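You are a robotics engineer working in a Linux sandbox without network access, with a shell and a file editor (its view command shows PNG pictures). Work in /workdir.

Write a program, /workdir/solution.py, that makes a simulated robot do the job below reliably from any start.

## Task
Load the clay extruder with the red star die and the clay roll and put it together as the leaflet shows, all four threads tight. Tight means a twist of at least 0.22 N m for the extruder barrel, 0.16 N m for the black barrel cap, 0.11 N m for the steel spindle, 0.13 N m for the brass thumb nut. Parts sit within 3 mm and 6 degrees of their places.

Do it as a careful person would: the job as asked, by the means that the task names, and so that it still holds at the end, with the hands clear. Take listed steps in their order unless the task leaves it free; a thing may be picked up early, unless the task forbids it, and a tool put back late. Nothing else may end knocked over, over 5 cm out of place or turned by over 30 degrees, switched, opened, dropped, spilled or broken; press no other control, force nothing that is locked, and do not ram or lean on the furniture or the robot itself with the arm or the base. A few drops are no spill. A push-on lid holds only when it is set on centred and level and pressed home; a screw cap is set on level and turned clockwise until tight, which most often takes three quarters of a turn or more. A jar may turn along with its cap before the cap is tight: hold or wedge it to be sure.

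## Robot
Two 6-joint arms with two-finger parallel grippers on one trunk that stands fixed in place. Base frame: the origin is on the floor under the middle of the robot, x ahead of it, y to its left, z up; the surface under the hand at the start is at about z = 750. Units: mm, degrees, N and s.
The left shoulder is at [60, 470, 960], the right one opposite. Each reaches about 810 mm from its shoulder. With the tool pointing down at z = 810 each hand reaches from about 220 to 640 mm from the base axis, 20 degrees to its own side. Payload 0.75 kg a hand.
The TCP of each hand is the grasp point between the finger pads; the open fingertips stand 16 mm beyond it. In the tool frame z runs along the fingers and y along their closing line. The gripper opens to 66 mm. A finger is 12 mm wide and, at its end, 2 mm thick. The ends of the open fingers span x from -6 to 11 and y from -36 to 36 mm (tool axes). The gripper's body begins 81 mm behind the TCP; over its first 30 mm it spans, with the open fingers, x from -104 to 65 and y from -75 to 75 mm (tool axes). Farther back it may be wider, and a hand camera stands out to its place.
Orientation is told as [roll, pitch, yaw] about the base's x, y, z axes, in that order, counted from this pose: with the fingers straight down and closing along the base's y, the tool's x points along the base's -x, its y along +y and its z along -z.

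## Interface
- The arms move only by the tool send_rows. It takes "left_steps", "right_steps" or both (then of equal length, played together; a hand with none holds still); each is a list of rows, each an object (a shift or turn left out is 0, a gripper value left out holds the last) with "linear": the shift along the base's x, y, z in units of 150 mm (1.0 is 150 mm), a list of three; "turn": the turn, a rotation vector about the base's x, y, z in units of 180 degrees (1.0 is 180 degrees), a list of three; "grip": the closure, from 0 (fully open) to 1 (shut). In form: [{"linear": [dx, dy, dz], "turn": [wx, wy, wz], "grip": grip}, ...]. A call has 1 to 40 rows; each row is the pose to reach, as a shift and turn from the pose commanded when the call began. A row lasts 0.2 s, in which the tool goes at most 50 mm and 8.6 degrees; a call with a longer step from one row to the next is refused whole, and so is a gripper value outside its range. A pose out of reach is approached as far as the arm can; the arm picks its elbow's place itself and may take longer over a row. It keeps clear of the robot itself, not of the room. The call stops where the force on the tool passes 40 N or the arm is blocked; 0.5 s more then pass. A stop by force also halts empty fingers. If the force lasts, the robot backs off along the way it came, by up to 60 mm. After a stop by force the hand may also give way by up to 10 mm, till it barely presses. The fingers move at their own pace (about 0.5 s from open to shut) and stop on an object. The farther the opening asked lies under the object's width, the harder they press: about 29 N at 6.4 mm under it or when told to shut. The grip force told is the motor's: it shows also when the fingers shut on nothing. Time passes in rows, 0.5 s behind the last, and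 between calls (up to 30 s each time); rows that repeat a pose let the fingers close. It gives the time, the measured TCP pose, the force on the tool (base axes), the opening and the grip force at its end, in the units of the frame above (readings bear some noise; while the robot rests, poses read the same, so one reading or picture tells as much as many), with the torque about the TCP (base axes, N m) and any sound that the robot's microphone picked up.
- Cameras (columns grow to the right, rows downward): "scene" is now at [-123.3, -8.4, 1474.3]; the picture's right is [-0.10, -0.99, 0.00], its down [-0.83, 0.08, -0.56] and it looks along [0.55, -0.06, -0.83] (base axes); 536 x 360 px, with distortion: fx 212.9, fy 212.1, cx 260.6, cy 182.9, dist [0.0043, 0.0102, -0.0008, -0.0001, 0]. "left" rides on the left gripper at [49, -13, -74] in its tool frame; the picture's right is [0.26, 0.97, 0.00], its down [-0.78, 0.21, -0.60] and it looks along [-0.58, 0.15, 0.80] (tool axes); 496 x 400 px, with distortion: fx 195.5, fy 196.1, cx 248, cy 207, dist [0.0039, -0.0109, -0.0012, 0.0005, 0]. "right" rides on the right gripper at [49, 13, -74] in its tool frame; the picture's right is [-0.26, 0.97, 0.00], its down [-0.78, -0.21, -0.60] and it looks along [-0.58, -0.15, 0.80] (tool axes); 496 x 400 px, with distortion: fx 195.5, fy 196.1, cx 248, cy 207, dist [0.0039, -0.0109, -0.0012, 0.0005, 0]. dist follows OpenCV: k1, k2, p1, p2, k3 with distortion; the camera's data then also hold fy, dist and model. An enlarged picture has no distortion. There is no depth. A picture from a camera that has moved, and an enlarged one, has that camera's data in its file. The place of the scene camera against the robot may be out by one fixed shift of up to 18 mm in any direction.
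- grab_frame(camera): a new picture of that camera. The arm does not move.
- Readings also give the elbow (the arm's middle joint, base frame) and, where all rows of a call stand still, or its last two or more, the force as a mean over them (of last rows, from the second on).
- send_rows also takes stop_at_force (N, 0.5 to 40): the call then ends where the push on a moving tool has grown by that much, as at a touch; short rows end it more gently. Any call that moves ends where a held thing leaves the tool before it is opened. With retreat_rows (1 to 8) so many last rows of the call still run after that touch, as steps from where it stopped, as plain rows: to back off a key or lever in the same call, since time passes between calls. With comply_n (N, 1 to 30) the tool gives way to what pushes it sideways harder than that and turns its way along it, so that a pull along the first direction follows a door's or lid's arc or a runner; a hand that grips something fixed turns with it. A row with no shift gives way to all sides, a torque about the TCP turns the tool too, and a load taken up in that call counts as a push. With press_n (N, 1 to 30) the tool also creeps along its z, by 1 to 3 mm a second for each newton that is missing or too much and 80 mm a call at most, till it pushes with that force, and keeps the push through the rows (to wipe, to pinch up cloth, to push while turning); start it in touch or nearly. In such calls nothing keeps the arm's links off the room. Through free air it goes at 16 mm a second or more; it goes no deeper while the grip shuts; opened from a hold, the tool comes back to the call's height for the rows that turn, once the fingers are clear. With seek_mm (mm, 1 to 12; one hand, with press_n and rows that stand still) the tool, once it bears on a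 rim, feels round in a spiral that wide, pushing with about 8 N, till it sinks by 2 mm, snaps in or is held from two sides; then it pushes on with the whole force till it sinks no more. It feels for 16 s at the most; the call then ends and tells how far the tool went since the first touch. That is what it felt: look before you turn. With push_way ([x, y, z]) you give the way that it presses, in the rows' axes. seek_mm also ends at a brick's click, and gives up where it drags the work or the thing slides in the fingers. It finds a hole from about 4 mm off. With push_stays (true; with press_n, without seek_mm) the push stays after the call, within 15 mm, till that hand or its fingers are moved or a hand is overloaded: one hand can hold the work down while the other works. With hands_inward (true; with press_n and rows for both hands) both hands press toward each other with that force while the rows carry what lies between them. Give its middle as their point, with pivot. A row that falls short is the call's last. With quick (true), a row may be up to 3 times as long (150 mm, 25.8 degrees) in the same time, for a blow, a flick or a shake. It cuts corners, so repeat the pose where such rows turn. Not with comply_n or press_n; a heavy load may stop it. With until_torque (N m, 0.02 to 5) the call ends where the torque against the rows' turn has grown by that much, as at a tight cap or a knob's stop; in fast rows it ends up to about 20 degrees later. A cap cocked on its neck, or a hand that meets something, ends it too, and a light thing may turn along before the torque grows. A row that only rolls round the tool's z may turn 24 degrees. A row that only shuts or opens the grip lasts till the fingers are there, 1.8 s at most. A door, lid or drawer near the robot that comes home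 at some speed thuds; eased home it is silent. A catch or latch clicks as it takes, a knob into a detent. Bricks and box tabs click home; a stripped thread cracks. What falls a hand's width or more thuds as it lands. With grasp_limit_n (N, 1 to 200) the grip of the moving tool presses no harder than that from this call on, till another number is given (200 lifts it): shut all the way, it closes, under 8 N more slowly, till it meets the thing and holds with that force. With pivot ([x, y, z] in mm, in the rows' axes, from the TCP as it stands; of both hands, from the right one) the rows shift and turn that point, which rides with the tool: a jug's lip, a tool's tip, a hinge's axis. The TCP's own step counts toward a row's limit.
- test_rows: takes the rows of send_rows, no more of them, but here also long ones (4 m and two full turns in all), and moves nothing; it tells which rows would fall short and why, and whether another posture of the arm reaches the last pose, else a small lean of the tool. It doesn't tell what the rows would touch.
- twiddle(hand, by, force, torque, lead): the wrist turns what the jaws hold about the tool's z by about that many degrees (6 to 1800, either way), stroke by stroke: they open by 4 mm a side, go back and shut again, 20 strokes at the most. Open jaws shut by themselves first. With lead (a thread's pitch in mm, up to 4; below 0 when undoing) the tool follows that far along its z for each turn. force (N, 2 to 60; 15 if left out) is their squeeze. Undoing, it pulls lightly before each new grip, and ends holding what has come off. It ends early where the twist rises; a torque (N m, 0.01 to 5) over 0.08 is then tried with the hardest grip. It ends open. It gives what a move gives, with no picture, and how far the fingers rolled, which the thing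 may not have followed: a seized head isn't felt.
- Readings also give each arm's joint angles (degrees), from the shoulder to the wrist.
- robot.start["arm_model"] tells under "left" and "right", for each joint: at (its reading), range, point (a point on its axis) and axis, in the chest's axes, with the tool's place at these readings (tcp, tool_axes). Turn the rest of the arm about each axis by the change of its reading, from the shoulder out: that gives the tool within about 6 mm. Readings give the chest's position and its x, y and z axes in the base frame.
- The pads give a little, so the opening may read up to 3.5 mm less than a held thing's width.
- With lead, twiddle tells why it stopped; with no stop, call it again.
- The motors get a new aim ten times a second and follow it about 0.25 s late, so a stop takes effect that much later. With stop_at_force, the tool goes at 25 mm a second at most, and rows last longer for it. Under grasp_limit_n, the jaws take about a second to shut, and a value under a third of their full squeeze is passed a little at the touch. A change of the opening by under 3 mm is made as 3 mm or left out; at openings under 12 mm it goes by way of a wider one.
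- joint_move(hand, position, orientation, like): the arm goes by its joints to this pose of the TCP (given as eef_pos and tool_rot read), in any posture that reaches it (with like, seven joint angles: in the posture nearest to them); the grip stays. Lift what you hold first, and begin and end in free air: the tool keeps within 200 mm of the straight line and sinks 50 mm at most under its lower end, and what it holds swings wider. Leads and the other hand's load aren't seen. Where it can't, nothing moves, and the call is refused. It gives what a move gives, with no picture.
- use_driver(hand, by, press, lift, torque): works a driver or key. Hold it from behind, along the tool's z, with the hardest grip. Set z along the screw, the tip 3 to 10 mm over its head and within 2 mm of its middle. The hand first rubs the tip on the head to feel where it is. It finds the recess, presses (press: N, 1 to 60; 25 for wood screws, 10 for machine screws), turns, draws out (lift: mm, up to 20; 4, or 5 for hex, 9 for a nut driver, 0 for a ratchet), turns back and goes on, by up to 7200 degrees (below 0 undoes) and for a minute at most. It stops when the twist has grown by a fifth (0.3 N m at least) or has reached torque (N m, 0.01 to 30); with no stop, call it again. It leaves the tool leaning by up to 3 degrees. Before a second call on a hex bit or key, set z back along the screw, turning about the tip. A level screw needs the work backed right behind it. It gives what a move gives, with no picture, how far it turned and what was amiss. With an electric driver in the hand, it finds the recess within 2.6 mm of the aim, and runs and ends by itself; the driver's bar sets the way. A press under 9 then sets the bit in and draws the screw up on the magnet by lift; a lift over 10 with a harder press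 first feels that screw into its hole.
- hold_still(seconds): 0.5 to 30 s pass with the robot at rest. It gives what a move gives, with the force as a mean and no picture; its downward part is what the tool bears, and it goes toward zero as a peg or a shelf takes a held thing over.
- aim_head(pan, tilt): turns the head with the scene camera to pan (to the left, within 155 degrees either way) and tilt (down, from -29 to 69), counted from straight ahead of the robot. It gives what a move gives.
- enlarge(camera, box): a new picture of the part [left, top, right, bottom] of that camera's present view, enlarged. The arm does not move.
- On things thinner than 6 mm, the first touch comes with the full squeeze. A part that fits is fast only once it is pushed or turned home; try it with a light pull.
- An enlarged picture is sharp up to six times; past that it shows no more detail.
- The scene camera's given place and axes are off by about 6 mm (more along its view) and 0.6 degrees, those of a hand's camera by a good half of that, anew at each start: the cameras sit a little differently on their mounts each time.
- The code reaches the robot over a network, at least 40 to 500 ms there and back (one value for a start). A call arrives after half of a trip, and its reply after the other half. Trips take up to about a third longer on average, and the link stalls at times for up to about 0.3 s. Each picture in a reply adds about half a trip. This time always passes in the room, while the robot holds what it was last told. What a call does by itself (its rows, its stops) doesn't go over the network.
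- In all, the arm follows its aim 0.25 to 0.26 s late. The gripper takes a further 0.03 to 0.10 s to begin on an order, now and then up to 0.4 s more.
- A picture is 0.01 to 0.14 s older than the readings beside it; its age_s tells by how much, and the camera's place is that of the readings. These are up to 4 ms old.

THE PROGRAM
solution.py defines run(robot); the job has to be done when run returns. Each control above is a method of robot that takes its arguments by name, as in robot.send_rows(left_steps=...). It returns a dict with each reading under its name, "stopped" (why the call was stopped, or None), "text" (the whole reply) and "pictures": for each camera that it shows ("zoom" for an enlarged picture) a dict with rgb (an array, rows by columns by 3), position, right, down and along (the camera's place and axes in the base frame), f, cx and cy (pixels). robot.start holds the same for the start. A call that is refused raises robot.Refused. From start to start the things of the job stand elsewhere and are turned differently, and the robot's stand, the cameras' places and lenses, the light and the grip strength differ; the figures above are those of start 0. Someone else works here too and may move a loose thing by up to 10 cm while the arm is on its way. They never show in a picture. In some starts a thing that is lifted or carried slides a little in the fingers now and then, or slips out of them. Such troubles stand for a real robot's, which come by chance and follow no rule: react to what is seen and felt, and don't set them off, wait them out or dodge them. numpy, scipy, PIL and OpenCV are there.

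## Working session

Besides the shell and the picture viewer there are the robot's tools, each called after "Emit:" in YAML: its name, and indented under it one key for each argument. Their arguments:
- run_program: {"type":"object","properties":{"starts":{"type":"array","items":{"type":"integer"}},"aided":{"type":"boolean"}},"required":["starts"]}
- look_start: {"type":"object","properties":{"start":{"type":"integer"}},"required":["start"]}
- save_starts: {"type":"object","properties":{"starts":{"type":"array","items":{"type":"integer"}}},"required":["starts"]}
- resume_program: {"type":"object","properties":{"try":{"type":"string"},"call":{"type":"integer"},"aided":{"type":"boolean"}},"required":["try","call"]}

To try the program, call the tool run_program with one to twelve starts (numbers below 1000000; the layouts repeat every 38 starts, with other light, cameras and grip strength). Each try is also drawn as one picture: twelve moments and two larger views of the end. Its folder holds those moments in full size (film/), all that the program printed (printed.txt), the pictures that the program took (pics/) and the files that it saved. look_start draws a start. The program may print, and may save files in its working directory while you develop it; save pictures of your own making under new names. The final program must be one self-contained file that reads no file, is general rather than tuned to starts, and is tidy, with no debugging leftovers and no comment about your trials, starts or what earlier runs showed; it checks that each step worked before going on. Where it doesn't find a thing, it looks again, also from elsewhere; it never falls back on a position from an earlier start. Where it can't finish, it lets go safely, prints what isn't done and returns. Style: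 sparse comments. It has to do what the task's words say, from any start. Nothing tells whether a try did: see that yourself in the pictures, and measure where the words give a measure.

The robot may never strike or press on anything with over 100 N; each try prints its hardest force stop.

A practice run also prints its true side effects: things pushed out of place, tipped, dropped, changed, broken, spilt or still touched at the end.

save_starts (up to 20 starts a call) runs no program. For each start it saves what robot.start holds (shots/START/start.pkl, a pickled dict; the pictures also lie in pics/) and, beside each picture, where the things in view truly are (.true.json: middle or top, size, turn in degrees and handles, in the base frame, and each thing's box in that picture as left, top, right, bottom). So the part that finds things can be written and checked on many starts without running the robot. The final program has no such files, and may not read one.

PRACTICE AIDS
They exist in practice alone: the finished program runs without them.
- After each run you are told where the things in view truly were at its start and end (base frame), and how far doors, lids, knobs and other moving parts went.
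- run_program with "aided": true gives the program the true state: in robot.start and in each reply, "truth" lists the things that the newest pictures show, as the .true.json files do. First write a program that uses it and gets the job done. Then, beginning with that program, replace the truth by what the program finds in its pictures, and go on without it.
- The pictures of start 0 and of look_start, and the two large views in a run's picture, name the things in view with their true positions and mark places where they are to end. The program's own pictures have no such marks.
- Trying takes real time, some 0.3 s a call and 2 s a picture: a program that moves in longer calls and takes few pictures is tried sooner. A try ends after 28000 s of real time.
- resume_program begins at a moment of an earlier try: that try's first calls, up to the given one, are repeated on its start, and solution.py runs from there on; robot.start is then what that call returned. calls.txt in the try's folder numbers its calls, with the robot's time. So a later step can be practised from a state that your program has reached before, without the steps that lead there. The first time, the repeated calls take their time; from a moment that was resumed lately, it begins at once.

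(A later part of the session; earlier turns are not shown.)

```bash
cd /workdir/dev; cat src/70_hands.py
```

```text
# ---------------------------------------------------------------- looking, reaching and gripping

RETREATS = ((20, 45, 0), (35, 30, 0), (45, 0, 0), (5, 50, 0), (25, 15, 0), (10, 20, 50), (5, 0, 70), (0, 30, 0), (15, 0, 0))
LIFTS = ((50, 0, 0), (45, 20, 0), (30, 0, 0), (25, 35, 0), (12, 0, 100))


def awkwardness(q):
    """What a posture costs; infinite where the arm cannot hold it."""
    with np.errstate(invalid="ignore", divide="ignore"):
        cost = (np.abs(q[..., 3]) / 120 + np.abs(q[..., 5]) / 240 + 25 / np.abs(q[..., 4]) + 20 / (q[..., 2] - 12)
                + 0.22 * np.maximum(39 - q[..., 2], 0) + 2 * ~within_limits(q, 9))
        return np.where(within_limits(q) & (np.abs(q[..., 4]) > 7) & (q[..., 2] > 23), cost, np.inf)


def nearest_turn(tools, T):
    return tools[np.einsum("nij,ij->n", tools[:, :3, :3], T[:3, :3]).argmax()]


def raised_by(tools, height, back=0.0):
    """Tool poses drawn back along the fingers and lifted within the plane between them."""
    closing = tools[..., :3, 1]
    moved = tools.copy()
    moved[..., :3, 3] += height * unit(UP - closing * closing[..., 2:]) - back * tools[..., :3, 2]
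    return moved


class Stance:
    """Tool poses that an arm can take one after the other, with the postures for them."""

    def __init__(self, arm, grip, cost, tools, joints):
        self.arm, self.grip, self.cost, self.tools, self.joints = arm, grip, cost, tools, joints


class Hands:
    """What both arms do with the things in the room."""

    def __init__(self, robot):
        self.link = Link(robot)
        self.head = Head(self.link)
        self.arms = Arm(self.link, "left"), Arm(self.link, "right")
        self.board = self.room = self.taken = self.perched = None
        self.built, self.sighted = [], {}

    # ------------------------------------------------------------ getting ready

    def get_ready(self):
        retrying(self.start, (50, 56, 44, 50))

    def start(self, tilt):
        for arm in self.arms:
            if self.room is None:
                arm.swing(arm.home)
            else:
                self.park(arm)
        self.link.call("aim_head", pan=0, tilt=tilt)
        self.head.correction = np.eye(4)
        self.board = Board(self.head)
        self.room, self.built = Room(self.board.frame, self.arms), []
        self.survey(self.board.tiles)
        for arm in self.arms:
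            self.calibrate(arm)
            self.park(arm)

    def over_board(self, arm, reach, swing, z, tilt=0, lean=0, roll=0):
        """Takes the hand over the board if it can get there."""
        swing += (arm.side * -self.board.frame[1, 3]) / 12
        out = pose(shoulder(arm.side) * [1, 1, 0], (0, 0, -arm.side * swing))
        tool = out @ shift(reach, 0, z) @ spin(1, tilt) @ spin(0, arm.side * lean) @ TOOL_DOWN @ spin(2, arm.side * roll)
        q = np.clip(arm.postures(tool)[0], JOINT_LOW + 8, JOINT_HIGH - 8)
        free = np.isfinite(q).all() and self.room.arm_gaps(arm, q, arm.width, self.room.obstacles(arm))[0] > 14
        if free:
            self.go(arm, q)
            arm.rest()
        return free

    def calibrate(self, arm):
        """The hand's camera finds itself over the board from many postures."""
        arm.sightings = []
        for lookout in ((400, 35, 950, 0, 0, 0), (480, 50, 940, -25, 0, 70), (430, 25, 930, 10, 15, -80),
                        (500, 45, 960, 0, -15, 150), (620, 55, 940, -40, 0, -150), (520, 30, 920, -15, 25, 30),
                        (450, 55, 930, -10, -25, -40), (500, 45, 915, 0, 0, -130), (600, 50, 930, -40, -10, 110),
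                        (560, 45, 950, -55, 0, 175), (540, 35, 940, -35, 0, 0), (470, 45, 950, -20, 10, -10)):
            if self.over_board(arm, *lookout):
                found = self.board.locate(arm.wide(), len(arm.sightings) < 3)
                note("cal", arm.name, None if found is None else np.r_[turn_between(arm.camera_now(), found[0]), found[0][:3, 3] - arm.camera_now()[:3, 3]])
                if found is not None:
                    arm.learn(*found)
        if len(arm.sightings) < 5:
            raise Trouble(f"the {arm.name} camera cannot find itself over the board")

    # ------------------------------------------------------------ finding things

    def surveyor(self, tiles):
        view = top_view(tiles, self.board.frame)
        return Survey(self.room, view, self.board.colour(view))

    def move_assembly(self, change):
        for kind in self.built:
            self.room.places[kind] = change @ self.room.places[kind]

    def survey(self, tiles=None):
        """Finds the stand and the loose things with the scene camera."""
        if tiles is None:
            self.make_way(self.head)
            tiles = self.board.tiles_of(self.head)
        survey, places = self.surveyor(tiles), self.room.places
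        if not self.built:
            survey.find_leaflet()
            score, stand = survey.find(STAND)
            note("survey", STAND, score, stand)
            if score < 0.4:
                raise Trouble("the stand is not to be seen")
            places[STAND], self.built = stand @ spin(2, 180 * faces_back(survey.view, [], stand)), [STAND]
        else:
            survey.screens += [(kind.shape, places[kind]) for kind in self.built[1:]]
            score, stand = survey.judge(STAND, places[STAND])
            del survey.screens[len(self.room.fixed):]
            if score < 0.45:
                score, stand = survey.find(STAND)
            note("survey", STAND, score, stand)
            if score > 0.4:
                moved = inv(places[STAND]) @ stand
                moved = shift(*moved[:2, 3]) @ spin(2, wrap(heading(moved[:, 0]), 180))
                self.move_assembly(places[STAND] @ moved @ inv(places[STAND]))
        kept = {kind: T for kind, T in places.items() if kind in self.built or kind is self.perched}
        for kind, T in kept.items():
            survey.explain(kind.shape, T)
        found = survey.find_all([kind for kind in LOOSE if kind not in kept], 0.3)
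        for kind, T in self.sighted.items():
            if kind in found and kind.distance(T, found[kind]) < 20:
                found[kind] = T
        self.room.places = {**kept, **found}
        return survey

    def seek(self, kind):
        """(score, pose) of a thing sought all over the table and on the stand, at last through the hands' cameras."""
        best = (0.0, None)
        for camera, swing in [(self.head, None)] + list(itertools.product(self.arms, (25, 55))):
            if best[0] > 0.6:
                break
            if swing is not None:
                self.make_way(camera)
                if not self.over_board(camera, 350, swing, 1010):
                    continue
            survey = self.surveyor(self.board.tiles_of(camera, wide=True))
            survey.screens.append((STAND.shape, self.room.places[STAND]))
            for shape, T in self.room.things([kind, STAND]):
                survey.explain(shape, T)
            best = max(best, survey.find(kind), key=first)
            note("seek", kind, best[0])
        return best

    def screens(self, arm, but=(), tool=None):
        tool = arm.tool if tool is None else tool
        solids = finger_screens(tool, arm.width) + self.room.things(but)
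        if arm.held is not None and arm.held.kind not in but:
            solids.append((arm.held.kind.shape, tool @ inv(arm.held.tool)))
        return solids

    def look(self, camera, kind, places, span, focus=None):
        """An enlarged picture that takes in a thing, or a part of it, within span of these places."""
        points = np.concatenate([carry(T, kind.shape.corners if focus is None else focus) for T in places])
        points = np.concatenate([points + span * way for way in np.r_[np.eye(3), -np.eye(3)[:2]]])
        if camera is self.head:
            return Look(camera.close_up(points) or camera.wide(), self.room.things([kind]))
        camera.rest()
        view, screens = camera.close_up(points) or camera.wide(), self.screens(camera, [kind])
        if camera.held is not None and camera.held.kind is kind:
            return Look(view, screens, view.pose[:3, 2], camera.tool[:3, :3])
        return Look(view, screens)

    def viewpoint(self, arm, kind, focus, near):
        """Goes to a posture close to the given one from which the hand's camera sees that part of the thing."""
        T = self.room.places[kind]
        middle = carry(T, focus.mean(0))
        edges = kind.shape.edges[:, :3]
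        edges = carry(T, edges[((edges >= focus.min(0)) & (edges <= focus.max(0))).all(1)][::3])
        facing = heading(arm.tool_at(near)[:3, 2] + 0.1 * unit(middle - shoulder(arm.side)))
        tools = []
        for turn, down, aside, low, distance in itertools.product(
                (0, -25, 25), (25, 40, 55), (0, -30, 30), (0, 15, 28), (105, 140, 190)):
            sight = spin(2, facing + turn)[:3, :3] @ spin(1, down)[:3, 0]
            level = spin(2, facing + turn + aside) @ spin(1, down - low - 53) @ TOOL_DOWN
            tools.append(pose(middle - sight * distance - level[:3, :3] @ arm.mount[:3, 3]) @ level)
        tools = np.array(tools)
        q = arm.postures(tools)
        cost = awkwardness(q) + np.nan_to_num(np.abs(q - near) @ [2, 2, 2, 1, 1, 1]) / 100
        cost += norm(tools[:, :3, 3] - middle)[:, None] / 60
        solids, lens, best = self.room.obstacles(arm), copy.copy(arm.lens), (np.inf, None)
        for index in zip(*np.unravel_index(np.argsort(cost, axis=None), cost.shape)):
            if cost[index] >= best[0]:
                break
            tool = tools[index[0]]
            lens.pose = tool @ arm.mount
            if lens.margin(lens.project(middle)) < 45:
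                continue
            total = cost[index] + 8 * (1 - in_sight(lens, edges, self.screens(arm, [kind], tool)).mean())
            if total < best[0] and self.room.arm_gaps(arm, q[index], arm.width, solids, arm.load())[0] > 8:
                total += 0 if self.room.passable(arm, near, q[index], [near, q[index]], 10) else 4
                best = min(best, (total, q[index]), key=first)
        if best[1] is None:
            raise Trouble(f"no place from which to look at the {kind.name}")
        arm.trail.append(near)
        self.go(arm, best[1])

    def refit(self, look, kind, place):
        """(support, pose) of a thing thought to lie there; where it fits badly, other ways of lying are tried."""
        shape, middle = kind.shape, carry(place, kind.shape.middle)
        flat = self.room.over_edge(middle, shape.radius + 5) is None and kind is not self.perched
        tilt = 0.3 if flat and abs(place[2, 2]) > 0.99 else 5
        guesses = [nudged(place, turn=(0, 0, yaw), about=middle) for yaw in (0, -3, 3, -6, 6, -10, 10)]
        best = look.find(shape, guesses[:1] if kind.upright(place) else guesses, 12, (tilt, tilt, 4, 5, 5, 0.8 if flat else 3))
        if best[0] > 0.85 or kind is self.perched:
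            return best
        guesses = kind.lyings(middle, kind.rests)
        guesses += self.room.tipped(guesses, middle, shape.radius + 5, (-9, 8, 16, 25, 35, 46))
        guesses = [shift(z=-self.room.clearance(shape, T)[0]) @ T for T in guesses]
        support, seen = look.find(shape, guesses, 15, (5, 5, 5, 5, 5, 1 if flat else 2))
        return (support, seen) if support > max(best[0] + 0.1, 0.6) else best

    def sight(self, arm, kind):
        """Finds a loose thing anew with the hand's camera; tells whether it is where it was thought to be."""
        place, rival = self.room.places.pop(kind), LOOKALIKES.get(kind)
        self.sighted.pop(kind, None)
        look = self.look(arm, kind, [place], 14)
        support, seen = self.refit(look, kind, place)
        if rival is not None and rival not in self.built:
            rival_support, rival_seen = self.refit(look, rival, place)
            if rival_support > max(support + 0.04, 0.6):
                if rival in self.room.places:
                    self.room.places[kind] = self.room.places[rival]
                self.room.places[rival] = self.sighted[rival] = rival_seen
                raise Trouble(f"that is the {rival.name}, not the {kind.name}")
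        if support < 0.5:
            self.perched = None
            raise Trouble(f"the {kind.name} is not where it was")
        self.room.places[kind] = self.sighted[kind] = seen
        return kind.distance(seen, place) < 8 and angle_between(seen[:3, 2], place[:3, 2]) < 5

    # ------------------------------------------------------------ moving

    def stance(self, arm, grip, paths, solids, extra=0.0):
        """The best of these paths of tool poses, or None."""
        q = np.moveaxis(arm.postures(paths), 2, 1)
        cost = awkwardness(q).max(-1) + np.reshape(extra, (-1, 1))
        with np.errstate(invalid="ignore"):
            cost[~(np.abs(np.diff(q, axis=2)).max((2, 3)) < 55)] = np.inf
        best = None
        for index in zip(*np.unravel_index(np.argsort(cost, axis=None), cost.shape)):
            if cost[index] >= (np.inf if best is None else best.cost):
                break
            gap = self.room.arm_gaps(arm, q[index], grip.opening, solids).min()
            total = cost[index] + 0.5 * max(3 - gap, 0) + 3 * max(-gap, 0)
            if gap > (-6 if grip is arm.held else -3) and (best is None or total < best.cost):
                best = Stance(arm, grip, total, paths[index[0]], q[index])
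        return best

    def go(self, arm, q):
        for stop in self.room.route(arm, q):
            arm.trail.append(arm.joints)
            arm.swing(stop)

    def park(self, arm):
        if not arm.parked:
            self.go(arm, arm.home)

    def make_way(self, camera):
        for arm in self.arms:
            if arm is not camera:
                self.park(arm)

    def back_off(self, arm, moves):
        """Draws the hand away by the freest of a few moves, each (up, back, level back); tells how far it fell short."""
        solids, tool, ways = self.room.obstacles(arm), arm.tool, []
        for rank, (height, back, level) in enumerate(moves):
            goal = nudged(raised_by(tool, height, back), -level * unit(tool[:3, 2] * [1, 1, 0]))
            try:
                path = np.array(arm.line_path(goal, arm.joints, 8))
            except Trouble:
                continue
            gaps = self.room.arm_gaps(arm, path, arm.width, solids, arm.load())
            ways.append((rank / 2 - 2 * min(gaps.min(), 0) - 0.8 * min(gaps[-1], 12) + min(awkwardness(path).max(), 20) / 2, path))
        if not ways:
            return 0.0
        path = min(ways, key=first)[1]
        arm.follow(path)
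        return norm((arm.tool_at(path[-1]) - arm.tool)[:3, 3])

    # ------------------------------------------------------------ taking and leaving

    def pickings(self, arm, grip, place):
        """How the arm can come to this grip on a thing at that place, or None."""
        kind = grip.kind
        tools = place @ kind.turns @ grip.tool
        paths = np.stack([raised_by(tools, 20, 40), raised_by(tools, 12), tools], 1)
        solids = self.room.obstacles(arm, [kind], parked=True) + [(kind.shape, place)]
        return self.stance(arm, grip, paths, solids, angle_between(tools[:, :3, 2], -UP) / 60)

    def pick(self, stance):
        arm, grip, kind = stance.arm, stance.grip, stance.grip.kind
        self.make_way(arm)
        arm.grip(grip.opening)
        self.go(arm, stance.joints[0])
        if not self.sight(arm, kind):
            stance = self.pickings(arm, grip, self.room.places[kind])
            if stance is None:
                raise Trouble(f"the {kind.name} needs another grip")
            self.go(arm, stance.joints[0])
            self.sight(arm, kind)
        turns = spin(2, np.arange(0, 360, kind.period or 1))
        tool = nearest_turn(self.sighted.pop(kind) @ turns @ grip.tool, stance.tools[-1])
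        arm.line(raised_by(tool, 18))
        arm.settle(raised_by(tool, 12), 1.5)
        arm.line(raised_by(tool, 2), 5)
        arm.settle(tool, 1.2, upright=0.6)
        arm.grip(0, grasp_limit_n=kind.squeeze)
        note("shut", arm.width, arm.reading("gripper_force"))
        if not -6 < arm.width - grip.width < 2.5:
            raise Trouble(f"the fingers missed the {kind.name}")
        arm.held, self.taken, self.perched = grip.measured(arm.tool, tool @ inv(grip.tool)), stance, None
        del self.room.places[kind]
        self.lift(arm)
        self.check_hold(arm)

    def lift(self, arm):
        short = self.back_off(arm, LIFTS)
        note("lift", short)
        if short > 18:
            self.let_go(arm, arm.held.opening)
            raise Trouble("what the hand took does not come free")

    def measure_hold(self, arm, doubt=0.1):
        """Sees how the thing sits in the fingers; tells whether it could. A large slip has to be seen more clearly."""
        kind, best = arm.held.kind, (0.0, None)
        slight = [(angle, 0) for angle in (0, -4, 4, -9, 9)]
        large = [*itertools.product((0, -4, 4), (0, -4, 4, -8, 8)), *itertools.product(range(-60, 61, 5), [0])]
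        for slips, span, handicap in ((slight, 5, 0.0), (large, 14, doubt)):
            if best[0] < 0.8:
                tool, along = arm.tool, arm.camera_now()[:3, 2]
                guesses = [nudged(arm.carried, depth * along, angle * tool[:3, 1], tool[:3, 3]) for angle, depth in slips]
                support, place = self.look(arm, kind, guesses, span).find(kind.shape, guesses, span, (2.5, 5, 2.5, 2.5, 1.2, 2.5))
                best = max(best, (support - handicap, arm.held.measured(arm.tool, place)), key=first)
        if best[0] > 0.52:
            arm.held = best[1]
        return best[0] > 0.52

    def check_hold(self, arm):
        arm.rest()
        if not (arm.held.fits(arm.width) and self.measure_hold(arm)):
            raise Trouble(f"the {arm.held.kind.name} is not in the fingers as it should be")

    def let_go(self, arm, width):
        arm.relax()
        if arm.held is not None:
            self.room.places[arm.held.kind] = arm.carried
        arm.grip(width, grasp_limit_n=200)
        arm.held = None
        self.back_off(arm, RETREATS)

    def restings(self, kind):
        """(cost, pose) for the ways in which a thing can rest at free spots that are handy for both arms."""
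        spots = carry(self.board.frame, plane_grid(BOARD_HALF - 35, 25.0, 12.0).reshape(-1, 3))
        room = self.room.gaps(spots[:, None], 0.0, self.room.fixed + self.room.things([kind]), 120.0) - kind.shape.radius
        reach = np.maximum(*(norm((spots - shoulder(arm.side))[:, :2]) for arm in self.arms))
        cost = np.where(room > 5, reach - 3 * np.minimum(room, 45), np.inf)
        for _ in range(7):
            if np.isfinite(cost).any():
                spot = spots[cost.argmin()]
                cost[norm(spots - spot) < 60] = np.inf
                for rank, rest in enumerate(kind.rests):
                    for yaw in [0] if kind.upright(rest) else range(0, kind.period or 360, 30):
                        yield 2.0 * rank, pose(spot - [0, 0, 12], (0, 0, yaw)) @ rest

    def put_down(self, stance):
        arm = stance.arm
        self.go(arm, arm.posture_near(nudged(stance.tools[-1], (0, 0, 35)), stance.joints[-1]))
        self.measure_hold(arm)
        turns = spin(2, np.arange(0, 360, arm.held.kind.period or 1))
        tool = nearest_turn(stance.tools[-1] @ inv(stance.grip.tool) @ turns @ arm.held.tool, stance.tools[-1])
        arm.line(nudged(tool, (0, 0, 12)), 8)
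        arm.settle(nudged(tool, (0, 0, 8)), 2.0)
        for depth in (1.5, 2.5, 4):
            arm.line(nudged(tool, (0, 0, -depth)), 3)
            if arm.tool[2, 3] < tool[2, 3] + 1:
                break
        self.let_go(arm, stance.grip.opening)

    def lay_aside(self, arm):
        self.lift(arm)
        ways = [(cost, self.pickings(arm, arm.held, place)) for cost, place in self.restings(arm.held.kind)]
        self.put_down(min([(cost + s.cost, s) for cost, s in ways if s], key=first, default=(0, self.taken))[1])

    def free_hand(self, arm, tries):
        """Puts down what is still held, unless it is stuck, and draws the hand back."""
        for _ in range(2):
            if arm.held is not None:
                arm.rest()
                if arm.width < 4:
                    arm.held = None
                else:
                    with contextlib.suppress(Trouble):
                        self.lay_aside(arm)
        if arm.held is not None or (tries < 3 and not arm.parked):
            self.let_go(arm, min(arm.width + 16, Arm.OPEN))
        self.park(arm)

    def free_hands(self):
        for arm in self.arms:
            retrying(functools.partial(self.free_hand, arm), range(5))
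```

```bash
cd /workdir/dev; cat src/80_job.py
```

```text
# ---------------------------------------------------------------- the job

class Step:
    """Heights are those of the part's foot over the stand's: where it enters, is let go and ends.

    Fingers that come within `rim` of the axis land on the host."""

    def __init__(self, kind, host, focus, entry, rest, seat, turns=0, torque=0.0, twists=(), rim=0.0):
        self.kind, self.host, self.focus, self.rim = kind, host, block_corners(*focus), rim
        self.entry, self.rest, self.seat = entry, rest, seat
        self.turns, self.torque, self.twists = turns, torque, twists
        self.period = 90 if kind is HANDLE else kind.period


LEANS = (0, -15, 15, -28, -40, -52, -62, -75, -90)
STEPS = [Step(DIE, STAND, (-22, 22, -22, 22, 0, 19), 74, 66, 66, rim=23),
         Step(BARREL, DIE, (-20, 20, -20, 20, 65, 93), 84, 68, 62.2, 3, 0.22, grips(52, 13, 7, LEANS)),
         Step(CLAY, BARREL, (-15, 15, -15, 15, 50, 57), 154, 115, 84, rim=23),
         Step(PISTON, BARREL, (-15, 15, -15, 15, 10, 25), 154, 141.5, 140),
         Step(CAP, BARREL, (-25, 25, -25, 25, 18, 41), 154, 149, 143, 3, 0.16, grips(48, 18, 9, LEANS)),
         Step(SPINDLE, CAP, (-16, 16, -16, 16, 36, 73), 183, 170.6, 164.6, 4, 0.11, grips(30, 43, 6, LEANS)),
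         Step(HANDLE, SPINDLE, (-56, 56, -12, 12, 0, 13), 236.5, 213.5, 213.5),
         Step(NUT, SPINDLE, (-14, 14, -14, 14, 0, 14), 236.5, 231, 225, 6, 0.13, grips(27, 7.5, 5, LEANS)),
         Step(SLIDE, STAND, (-56, 56, -28, 28, 0, 17), 21, 12, 12)]
FOCUS = {STAND: block_corners(-35, 35, -30, 30, 55, 76), **{step.kind: step.focus for step in STEPS}}
RAILS = block_corners(-62, 62, -62, 62, 0, 22)
SLIDE_END = pose((0, -15, 0), (0, 0, 90))
SLIDE_WAYS = (((-80, 28), (-80, 8), (-45, 8), (-12, 8), (0, 0)), ((-98, 28), (-98, 15), (-45, 15), (7, 15), (0, 0)))


def hues(view, T):
    """The log ratios red/green and green/blue over a patch round this pose."""
    return tones(view.sample(view.project(carry(T, plane_grid((9, 9), 1.0, 0.0)))))[1:]


def groping(count, height):
    """Moves (x, y, z, twist) for a part caught at that height: a hop to the next spot of a spiral, and a rub there."""
    x, y = 1.05 * np.sqrt(count - 1) * np.array([np.cos(2.4 * count), np.sin(2.4 * count)])
    hop = [(x, y, height + z, 0) for z in (4, 4, 2, 0, -2)] if count > 1 else []
    turns = np.linspace(0, 2 * np.pi, 17)[1:]
    sway = 2.5 * np.sqrt(np.abs(np.sin(turns / 2)))
    return hop + [(x + r * np.cos(1.5 * a), y + r * np.sin(1.5 * a), max(height - 4.5, -4), min(3 + count, 6) * np.sin(2 * a))
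                  for r, a in zip(sway, turns)]


class Job(Hands):
    def __init__(self, robot):
        super().__init__(robot)
        self.square = self.to_turn = 0.0
        self.free_torques, self.tried, self.unseen = [], [], []

    def goal(self, kind, height):
        return self.room.places[STAND] @ shift(z=height) @ (SLIDE_END if kind is SLIDE else spin(2, self.square))

    def turned(self, tools, angle, centre=None):
        centre = self.room.places[STAND][:3, 3] if centre is None else centre
        return pose(centre) @ spin(2, angle) @ pose(-centre) @ tools

    # ------------------------------------------------------------ planning

    def placings(self, arm, grip, step):
        """How the arm can bring a part in this grip to its place, or None."""
        solids = self.room.obstacles(arm, [step.kind], parked=True)
        places = self.goal(step.kind, step.rest) @ spin(2, np.arange(0, 360, step.period or 6))
        tools = places @ grip.tool
        if step.kind is SLIDE:
            paths = np.array([[place @ shift(x, 0, z) @ grip.tool for x, z in way] for place, way in zip(places, SLIDE_WAYS)])
            return self.stance(arm, grip, np.concatenate([paths, raised_by(tools, 8, 30)[:, None]], 1), solids, (0, 5))
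        paths = np.stack([shift(z=step.entry - step.rest + 18) @ tools, tools, raised_by(tools, 20, 40)], 1)
        twisting = awkwardness(arm.postures(self.turned(tools, -45))).min(-1) if step.turns else 0.0
        return self.stance(arm, grip, paths, solids, 0.5 * np.minimum(twisting, 4))

    def ways_to_pick(self, place, choices):
        """(cost, stance) for each of the choices (cost, arm, grip) that can take a thing there, best first."""
        ways = [(cost, self.pickings(arm, grip, place)) for cost, arm, grip in choices]
        return sorted([(cost + stance.cost, stance) for cost, stance in ways if stance], key=first)

    def plan(self, step):
        """How to take the part, and where to put it down first if it cannot go straight to its place."""
        kind, place = step.kind, self.room.places[step.kind]
        anyhow = [(grip.cost + self.tried.count((arm, grip)), arm, grip) for arm in self.arms for grip in kind.grips]
        placings = [(cost, self.placings(arm, grip, step)) for cost, arm, grip in anyhow if grip not in kind.spare]
        finals = sorted([(cost + 2 * s.cost, s.arm, s.grip) for cost, s in placings if s], key=first)
        if not finals:
            raise Trouble(f"neither hand can put the {kind.name} in its place")
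        best = min([(cost, stance, None) for cost, stance in self.ways_to_pick(place, finals)],
                   key=first, default=(np.inf, None, None))
        firsts = self.ways_to_pick(place, anyhow)[:8] if best[0] > finals[0][0] + 9 else []
        for extra, between in self.restings(kind) if firsts else ():
            downs = self.ways_to_pick(between, [(cost + extra + 4, s.arm, s.grip) for cost, s in firsts])
            if downs and downs[0][0] + finals[0][0] + 1 < best[0]:
                cost, down = downs[0]
                nexts = self.ways_to_pick(between, finals[:6])
                cost += nexts[0][0] if nexts else 60
                if cost < best[0]:
                    best = (cost, next(s for _, s in firsts if (s.arm, s.grip) == (down.arm, down.grip)), down)
        if best[1] is None:
            raise Trouble(f"neither hand can take the {kind.name}")
        note("plan", kind, best[0], finals[0][0], best[1].arm.name, best[1].grip.pitch, best[1].grip.tool[:3, 3], best[2] and best[2].tools[-1][:3, 3])
        return best[1:]

    def strokes(self, step):
        """The arm and grip with the longest easy stroke: a stance whose poses run clockwise."""
        best = None
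        for arm, grip in itertools.product(self.arms, step.twists):
            solids = self.room.obstacles(arm, [step.kind], parked=True)
            tools = self.goal(step.kind, step.seat) @ spin(2, -np.arange(0, 360, 5)) @ grip.tool
            high = shift(z=step.rest - step.seat) @ tools
            for q, upper, away in zip(*(arm.postures(T).swapaxes(0, 1) for T in (tools, high, raised_by(high, 20, 40)))):
                cost = np.maximum.reduce([awkwardness(q), awkwardness(upper), awkwardness(away)])
                cost[~(np.abs(np.roll(q, -1, 0) - q).max(1) < 14)] = np.inf
                good = np.isfinite(cost)
                if good.any():
                    cost[good] += np.where(self.room.arm_gaps(arm, q[good], grip.opening, solids) > 0.5, 0, np.inf)
                for count in (25, 19, 15, 11, 8, 6):
                    runs = (np.arange(72)[:, None] + np.arange(count)) % 72
                    total = cost[runs].max(1) + grip.cost / 2 + 45 / count + self.tried.count((arm, grip))
                    if total.min() < (np.inf if best is None else best.cost):
                        run = runs[total.argmin()]
                        best = Stance(arm, grip, total.min(), tools[run], q[run])
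        if best is None:
            raise Trouble(f"neither hand can turn the {step.kind.name}")
        note("strokes", best.arm.name, best.grip.pitch, best.cost, 5 * len(best.tools) - 5, best.joints[0], best.joints[-1])
        return best

    # ------------------------------------------------------------ looking at the assembly

    def find_axis(self, arm, kind, near):
        """Looks at a part of the assembly and moves the whole to where that is seen."""
        self.viewpoint(arm, kind, FOCUS[kind], near)
        place, middle = self.room.places[kind], FOCUS[kind].mean(0)
        support, seen = self.look(arm, kind, [place], 7, FOCUS[kind]).find(kind.shape, [place], 7, (0.2, 0.2, 2, 4, 4, 0.5))
        if support < 0.45:
            raise Trouble(f"the {kind.name} is not where it should be")
        self.move_assembly(shift(*(carry(seen, middle) - carry(place, middle))[:2]))

    def find_rails(self, arm, near):
        """Fits the stand's foot, and makes sure at which end of the rails the stop is."""
        self.viewpoint(arm, STAND, RAILS, near)
        stand = self.room.places[STAND]
        look = self.look(arm, STAND, [stand], 9, RAILS)
        support, seen = look.find(STAND.shape, [stand @ spin(2, yaw) for yaw in (0, -2, 2, -4, 4)], 7, (0.2, 0.2, 3, 4, 4, 0.5))
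        if support < 0.45:
            raise Trouble("the stand's rails are not to be seen")
        self.move_assembly(seen @ inv(stand))
        if self.perched is None and faces_back(look.view, look.screens, seen):
            self.room.places[STAND] = seen @ spin(2, 180)
            raise Trouble("the stand faces the other way")

    def find_square(self, arm):
        """Sees how the spindle's square is turned."""
        look = self.look(arm, SPINDLE, [self.room.places[SPINDLE]], 2, SQUARE.corners)
        _, place = look.fit(SPINDLE.shape, self.room.places[SPINDLE], (0.2, 0.2, 0.2, 1, 1, 1), (1.5, 0.8, 0.45))
        support, seen = max((look.fit(SQUARE, place @ spin(2, yaw), (0.1, 0.1, 8, 0.6, 0.6, 0.6), (1, 0.6, 0.4, 0.25, 0.25))
                             for yaw in range(0, 90, 6)), key=first)
        note("square", support, wrap(heading((inv(self.goal(SPINDLE, 0)) @ seen)[:3, 0]), 90), heading(seen[:3, 0]), truth(self, SPINDLE))
        if support > 0.6:
            self.square += wrap(heading((inv(self.goal(SPINDLE, 0)) @ seen)[:3, 0]), 90)

    def find_slide(self):
        """(support, pose) of the slide near the rails, by what it hides of the stand and the board."""
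        place = self.room.places[STAND]
        look = self.look(self.head, STAND, [place], 25, RAILS)
        look.screens = self.room.things([STAND, SLIDE])
        view, stand = look.view, look.find(STAND.shape, [place], 5, (0.2, 0.2, 2, 4, 4, 0.5))[1]
        points = carry(stand, plane_grid((70, 115), 1.0, 13.0)).reshape(-1, 3)
        on_board = (np.abs(carry(inv(self.board.frame), points)[:, :2]) < BOARD_HALF - 12).all(1)
        points = points[on_board & in_sight(view, points, look.screens + [(STAND.shape, stand)])]
        pale = view.sample(view.project(points)[None], paints(view.rgb, self.board.colour(view))["pale"])[0]

        def covered(T):
            return pale[SLIDE.shape.hides(carry(inv(T), points), carry(inv(T), view.eye), -0.6)]

        seen = stand @ shift(z=12) @ SLIDE_END
        along, aside = [shift(x) for x in range(-45, 10)], [shift(y=y) for y in range(-8, 9)]
        turns, finely = spin(2, np.arange(-12, 12.1, 1.5)), [shift(x / 2) for x in range(-8, 9)]
        for moves in (along, turns, aside, turns, aside, finely):
            seen = max((seen @ move for move in moves), key=lambda T: np.sum(covered(T) - 0.4))
        return covered(seen).sum() / max(len(covered(seen)), 500), place @ inv(stand) @ seen

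    def seen_in_place(self, step):
        """(support, pose) of a part on the assembly by the scene camera; clay and piston are told by colour alone."""
        kind, goal = step.kind, self.goal(step.kind, step.seat)
        if kind is SLIDE:
            return self.find_slide()
        if kind in (CLAY, PISTON):
            barrel = self.room.places[BARREL]
            red, yellow = hues(self.look(self.head, BARREL, [barrel], 0).view, barrel @ shift(z=92))
            return np.mean((yellow > red / 4) & (yellow < red) if kind is CLAY else yellow >= red), goal
        goal = self.room.places[kind] if kind in self.built else goal
        turns = range(0, kind.period or 1, 5)
        guesses = [goal @ pose((0, 0, z), (0, 0, yaw)) for z in (0, -2, 2, 4, 6, 8, 10, 12) for yaw in turns]
        look = self.look(self.head, kind, guesses, 5)
        support, seen = look.find(kind.shape, guesses, 1.5, (0.5, 0.5, 3, 0.7, 0.7, 2))
        return support * np.mean(hues(look.view, seen @ shift(z=18))[0] > 0.3) if kind is DIE else support, seen

    def check_not_fallen(self, kind, found):
        """A part that should be in its place but is clearly found elsewhere is loose again."""
        note("fallen?", kind, found[0])
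        if found[0] > 0.6:
            self.built.remove(kind)
            self.room.places[kind] = found[1]
            raise Trouble(f"the {kind.name} did not stay in its place")

    def inspect(self, step):
        """Checks that a part which the hand has left is in its place."""
        kind = step.kind
        self.survey()
        support, seen = self.seen_in_place(step)
        off = inv(self.goal(kind, step.seat)) @ seen
        note("inspect", kind, support, off[:3, 3], heading(off[:, 0]), truth(self, kind))
        askew = kind is SLIDE and (not -3.3 < off[0, 3] < 4 or abs(off[1, 3]) > 3.5 or abs(heading(off[:, 0])) > 6)
        if support < 0.5:
            self.check_not_fallen(kind, self.seek(kind))
            self.unseen.append(kind)
        elif askew or off[2, 3] > {DIE: 5.5, HANDLE: 6.5}.get(kind, np.inf):
            self.built.remove(kind)
            self.room.places[kind], self.perched = seen, kind
            raise Trouble(f"the {kind.name} is not seated")

    def take_stock(self, step):
        """After a mishap the part may have fallen off its place, or into it."""
        kind, survey = step.kind, self.survey()
        if kind in self.built:
            self.check_not_fallen(kind, survey.find(kind))
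        elif kind is not self.perched and survey.scores.get(kind, 0.0) < 0.6:
            support, seen = self.seen_in_place(step)
            note("in place?", kind, support)
            if support > 0.66:
                self.count_in(step, seen if kind is HANDLE else self.goal(kind, step.seat))

    def count_in(self, step, place):
        self.built.append(step.kind)
        self.room.places[step.kind] = place @ shift(z=step.seat - (inv(self.room.places[STAND]) @ place)[2, 3])
        self.to_turn, self.free_torques = 360.0 * step.turns, []

    # ------------------------------------------------------------ putting in

    def placing(self, arm, grip, step):
        stance = self.placings(arm, grip, step)
        if stance is None:
            raise Trouble(f"the {step.kind.name} cannot be put in place as it is held")
        return stance

    def fetch(self, step):
        """Takes the part in a grip in which it can go in, by way of the board if need be; gives the arm."""
        kind = step.kind
        for _ in range(4):
            score = self.survey().scores.get(kind, 0.0)
            if kind is not self.perched and score < (0.55 if len(self.tried) > 1 else 0.3):
                score, place = self.seek(kind)
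                if score < 0.35:
                    raise Trouble(f"the {kind.name} is nowhere to be seen")
                self.room.places[kind] = place
            taking, down = self.plan(step)
            self.tried.append((taking.arm, taking.grip))
            if down is None and kind is SLIDE:
                self.make_way(taking.arm)
                self.find_rails(taking.arm, self.placing(taking.arm, taking.grip, step).joints[0])
            self.pick(taking)
            if down is None:
                return taking.arm
            self.put_down(down)
        raise Trouble(f"no good grip on the {kind.name} was found")

    def bring(self, arm, step):
        """Takes the held part to just before its place; gives the tool's poses on the way in."""
        if step.kind is not SLIDE:
            self.find_axis(arm, step.host, self.placing(arm, arm.held, step).joints[0])
        if step.kind is HANDLE:
            self.find_square(arm)
        stance = self.placing(arm, arm.held, step)
        note("placing", stance.cost, stance.joints[1])
        self.go(arm, stance.joints[0])
        self.check_hold(arm)
        return stance.tools[:-1] @ inv(stance.grip.tool) @ arm.held.tool

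    def insert(self, arm, tool, depth):
        """Lowers the held part by `depth` to the tool's pose and works it in where it catches; gives that pose as felt."""
        foot = inv(arm.held.tool)[:3, 3]

        def off():
            return carry(arm.tool, foot) - carry(tool, foot)

        for above, stride in ((8, 6), (4, 3)):
            if off()[2] > depth + above + 1:
                arm.line(nudged(tool, (0, 0, depth + above)), stride)
        arm.settle(nudged(tool, (0, 0, depth + 2.5)), 0.9, foot)
        note("over", off(), turn_between(tool, arm.tool))
        catches, lowest = 0, off()[2]
        home, inside = min(depth / 4, 3), 4 if arm.held.kind is HANDLE else max(depth - 5, 4)
        while lowest > 1.2 and catches < (1 if lowest < home else 2 if lowest < 2.5 else 4 if lowest < inside else 14):
            if catches:
                moves = groping(catches, lowest)
            else:
                moves = [(0, 0, z, 0) for z in np.linspace(lowest, max(lowest - 7, -3), 4)[1:]]
            poses = [nudged(tool, move[:3], move[3] * UP, carry(tool, foot)) for move in moves]
            arm.follow([arm.line_path(T, arm.joints, 99)[-1] for T in poses])
            note("down", catches, off(), turn_between(tool, arm.tool), arm.reading("force"))
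            if off()[2] > max(lowest - 1.5, 1.2):
                catches += 1
                continue
            lowest = off()[2]
            if catches:
                tool = nudged(tool, off() * [0.8, 0.8, 0], turn_between(tool, arm.tool) * UP, carry(tool, foot))
            catches = 0
        return tool

    def push_slide(self, arm, way):
        """Takes the slide in just over the rails, sets it down short of the stop and pushes till it goes no farther."""
        onward, foot = self.room.places[STAND][:3, 1], inv(arm.held.tool)[:3, 3]
        for T in way[1:3]:
            arm.line(T, 7)
            arm.settle(T, 1.8, foot, 0.5)
        arm.line(way[3], 8)
        lift = way[3][2, 3] - way[4][2, 3]
        tool = self.insert(arm, nudged(way[3], -lift * UP), lift - 3.5)
        aside, reached = np.cross(onward, UP), 0.0
        for pushed in range(0, 30, 4):
            wiggle = [nudged(tool, (pushed + 4 * share) * onward + 1.5 * np.sin(2 * np.pi * share) * aside - 2 * UP)
                      for share in np.linspace(0, 1, 9)[1:]]
            arm.follow([arm.line_path(T, arm.joints, 99)[-1] for T in wiggle + wiggle[-1:]])
            before, reached = reached, (arm.tool - tool)[:3, 3] @ onward
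            note("slide", pushed + 4, reached, (inv(self.room.places[STAND]) @ arm.carried)[:3, 3], arm.reading("force"), truth(self, SLIDE))
            if pushed and reached < min(before + 1.5, pushed - 1.5):
                break
        arm.follow(2 * arm.line_path(nudged(tool, (reached + 4.5) * onward - UP), arm.joints, 99)[-1:])
        return way[-1]

    def is_in(self, arm, step, goal, depth):
        """Whether the part in the fingers has gone far enough to be let go."""
        self.measure_hold(arm, 0.22)
        off = inv(goal) @ arm.carried
        tilt = angle_between(off[:3, 2], UP)
        note("rest", off[:3, 3], tilt, truth(self, step.kind))
        if step.kind is SLIDE and (tilt > 5 or abs(off[0, 3]) > 10):
            return False
        return off[2, 3] < np.clip(0.48 * depth, 3.5, 6) and tilt < 11 and arm.held.fits(arm.width)

    def put_in(self, arm, step):
        kind = step.kind
        for _ in range(3):
            way, depth = self.bring(arm, step), step.entry - step.rest
            fingers = carry(arm.held.tool, hand_points(arm.width)[0])
            short = depth - fingers[norm(fingers[:, :2]) < step.rim, 2].min(initial=depth)
            note("short", short)
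            if kind is SLIDE:
                tool = self.push_slide(arm, way)
            else:
                tool = self.insert(arm, shift(z=short) @ way[-1], depth - short)
                arm.relax()
            goal = tool @ inv(arm.held.tool)
            if self.is_in(arm, step, goal, depth - short):
                break
            for T in way[-2::-1]:
                arm.line(T, 8)
        else:
            raise Trouble(f"the {kind.name} does not go in")
        width, middle = arm.width + 9 if kind is PISTON else arm.held.opening, carry(arm.carried, kind.shape.middle)
        arm.held = None
        self.count_in(step, goal)
        if step.turns:
            self.room.places[kind] = goal
            self.start_thread(arm, middle)
        elif kind is SLIDE:
            arm.grip(width)
        self.let_go(arm, width)

    # ------------------------------------------------------------ screwing

    def swing_path(self, arm, q, tool, start, end, centre=None):
        """Postures for the tool turned about the assembly's axis, as far as the arm can follow."""
        path = []
        for T in self.turned(tool, np.linspace(start, end, int(abs(end - start) / 7.6) + 2)[1:], centre):
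            last, q = q, arm.posture_near(T, q)
            if not (np.isfinite(awkwardness(q)) and np.abs(q - last).max() < 30):
                break
            path.append(q)
        return path or [arm.joints]

    def start_thread(self, arm, centre):
        """Turns the part a little in the grip that brought it, as far as there is room."""
        before = arm.tool
        path = [arm.joints] + self.swing_path(arm, arm.joints, shift(z=-2) @ before, 0, -75, centre)
        gaps = self.room.arm_gaps(arm, path, arm.width + 16, self.room.obstacles(arm, self.built))
        arm.follow(path[:np.r_[gaps < min(gaps[0] - 1, 4), True].argmax()])
        self.to_turn += turn_between(before, arm.tool)[2]

    def thread_height(self, step):
        return step.seat + (step.rest - step.seat) * max(self.to_turn, 0) / (360 * step.turns)

    def screw(self, step):
        """Long strokes while the thread is known to run free, then short steps till the twist is felt."""
        kind, stance = step.kind, self.strokes(step)
        arm, grip, span = stance.arm, stance.grip, 5.0 * (len(stance.tools) - 1)
        self.tried.append((arm, grip))
        self.make_way(arm)
        arm.grip(grip.opening)
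        start = inv(self.goal(kind, step.seat)) @ stance.tools[0]
        self.room.places[kind] = self.goal(kind, self.thread_height(step))
        self.find_axis(arm, kind, stance.joints[0])
        tool = self.room.places[kind] @ start
        self.go(arm, arm.line_path(raised_by(tool, 20, 40), stance.joints[0], 99)[-1])
        arm.line(raised_by(tool, 3, 3), 8)
        arm.settle(tool, 2.0, upright=0.6)
        angle, lift, felt = 0.0, 0.0, [0.0, 0.0]
        while self.to_turn > -25 or not self.tight(step, felt):
            if self.to_turn < -500:
                self.to_turn = 0.0
                raise Trouble(f"the {kind.name} does not get tight")
            turn = min(self.to_turn - 20, span) if self.to_turn > 40 and felt[-1] < step.torque else 10.0
            path = []
            if angle == 0 or angle + turn > span:
                tool = self.goal(kind, self.thread_height(step) + lift) @ start
                path = self.swing_path(arm, arm.joints, tool, -angle, 0)
                path, angle = [grip.opening] + path + path[-1:] + [0], 0.0
            turning = self.swing_path(arm, path[-2] if path else arm.joints, shift(z=-1.5) @ tool, -angle, -angle - turn)
            arm.follow(path + turning + 2 * turning[-1:])
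            if not grip.fits(arm.width):
                raise Trouble(f"the {kind.name} is not between the fingers")
            angle, self.to_turn = angle + turn, self.to_turn - turn
            if path:
                lift = np.clip(lift - 0.4 * (arm.tool - self.goal(kind, self.thread_height(step)) @ start)[2, 3], -5, 5)
            torque = arm.reading("ft_torque")[2]
            felt.append(torque - np.median(self.free_torques) if len(self.free_torques) > 2 else 0.0)
            if felt[-1] < 0.4 * step.torque + 0.03:
                self.free_torques.append(torque)
            note("stroke", self.to_turn, arm.width, torque, felt[-1], (arm.tool - self.turned(self.goal(kind, self.thread_height(step)) @ start, -angle))[:3, 3], truth(self, kind, arm.name) if self.to_turn < 25 else "")
        arm.grip(grip.opening)
        self.let_go(arm, grip.opening)
        self.to_turn, self.room.places[kind] = 0.0, self.goal(kind, step.seat)
        if kind is SPINDLE:
            self.find_axis(arm, kind, arm.joints)
            self.find_square(arm)

    @staticmethod
    def tight(step, felt):
        """Whether the last torques, less the arm's own friction, show a tight thread."""
        needed = step.torque
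        return (felt[-1] > 2 * needed + 0.15 or (len(felt) > 5 and np.mean(felt[-4:]) > needed + 0.04)
                or (len(felt) > 12 and np.mean(felt[-10:]) > 0.6 * needed and max(felt[-10:]) > needed + 0.03))

    def finish(self, step):
        """Does a step, anew after each mishap."""
        def attempt(again):
            if again:
                self.free_hands()
                self.take_stock(step)
            if step.kind not in self.built:
                self.put_in(self.fetch(step), step)
            if step.turns:
                self.screw(step)
            self.inspect(step)

        self.tried = []
        retrying(attempt, range(9))


def run(robot):
    job, to_do = Job(robot), list(STEPS)
    try:
        job.get_ready()
        while to_do:
            job.finish(to_do[0])
            del to_do[0]
        if job.unseen:
            print(f"All steps were made, but not seen in place: {', '.join(kind.name for kind in job.unseen)}.")
        else:
            print("The extruder is loaded and put together.")
    except Trouble as trouble:
        print(f"Stopped, because {trouble}. Not done: {', '.join(step.kind.name for step in to_do)}.")
    if job.room is not None:
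        with contextlib.suppress(Trouble):
            job.free_hands()
```

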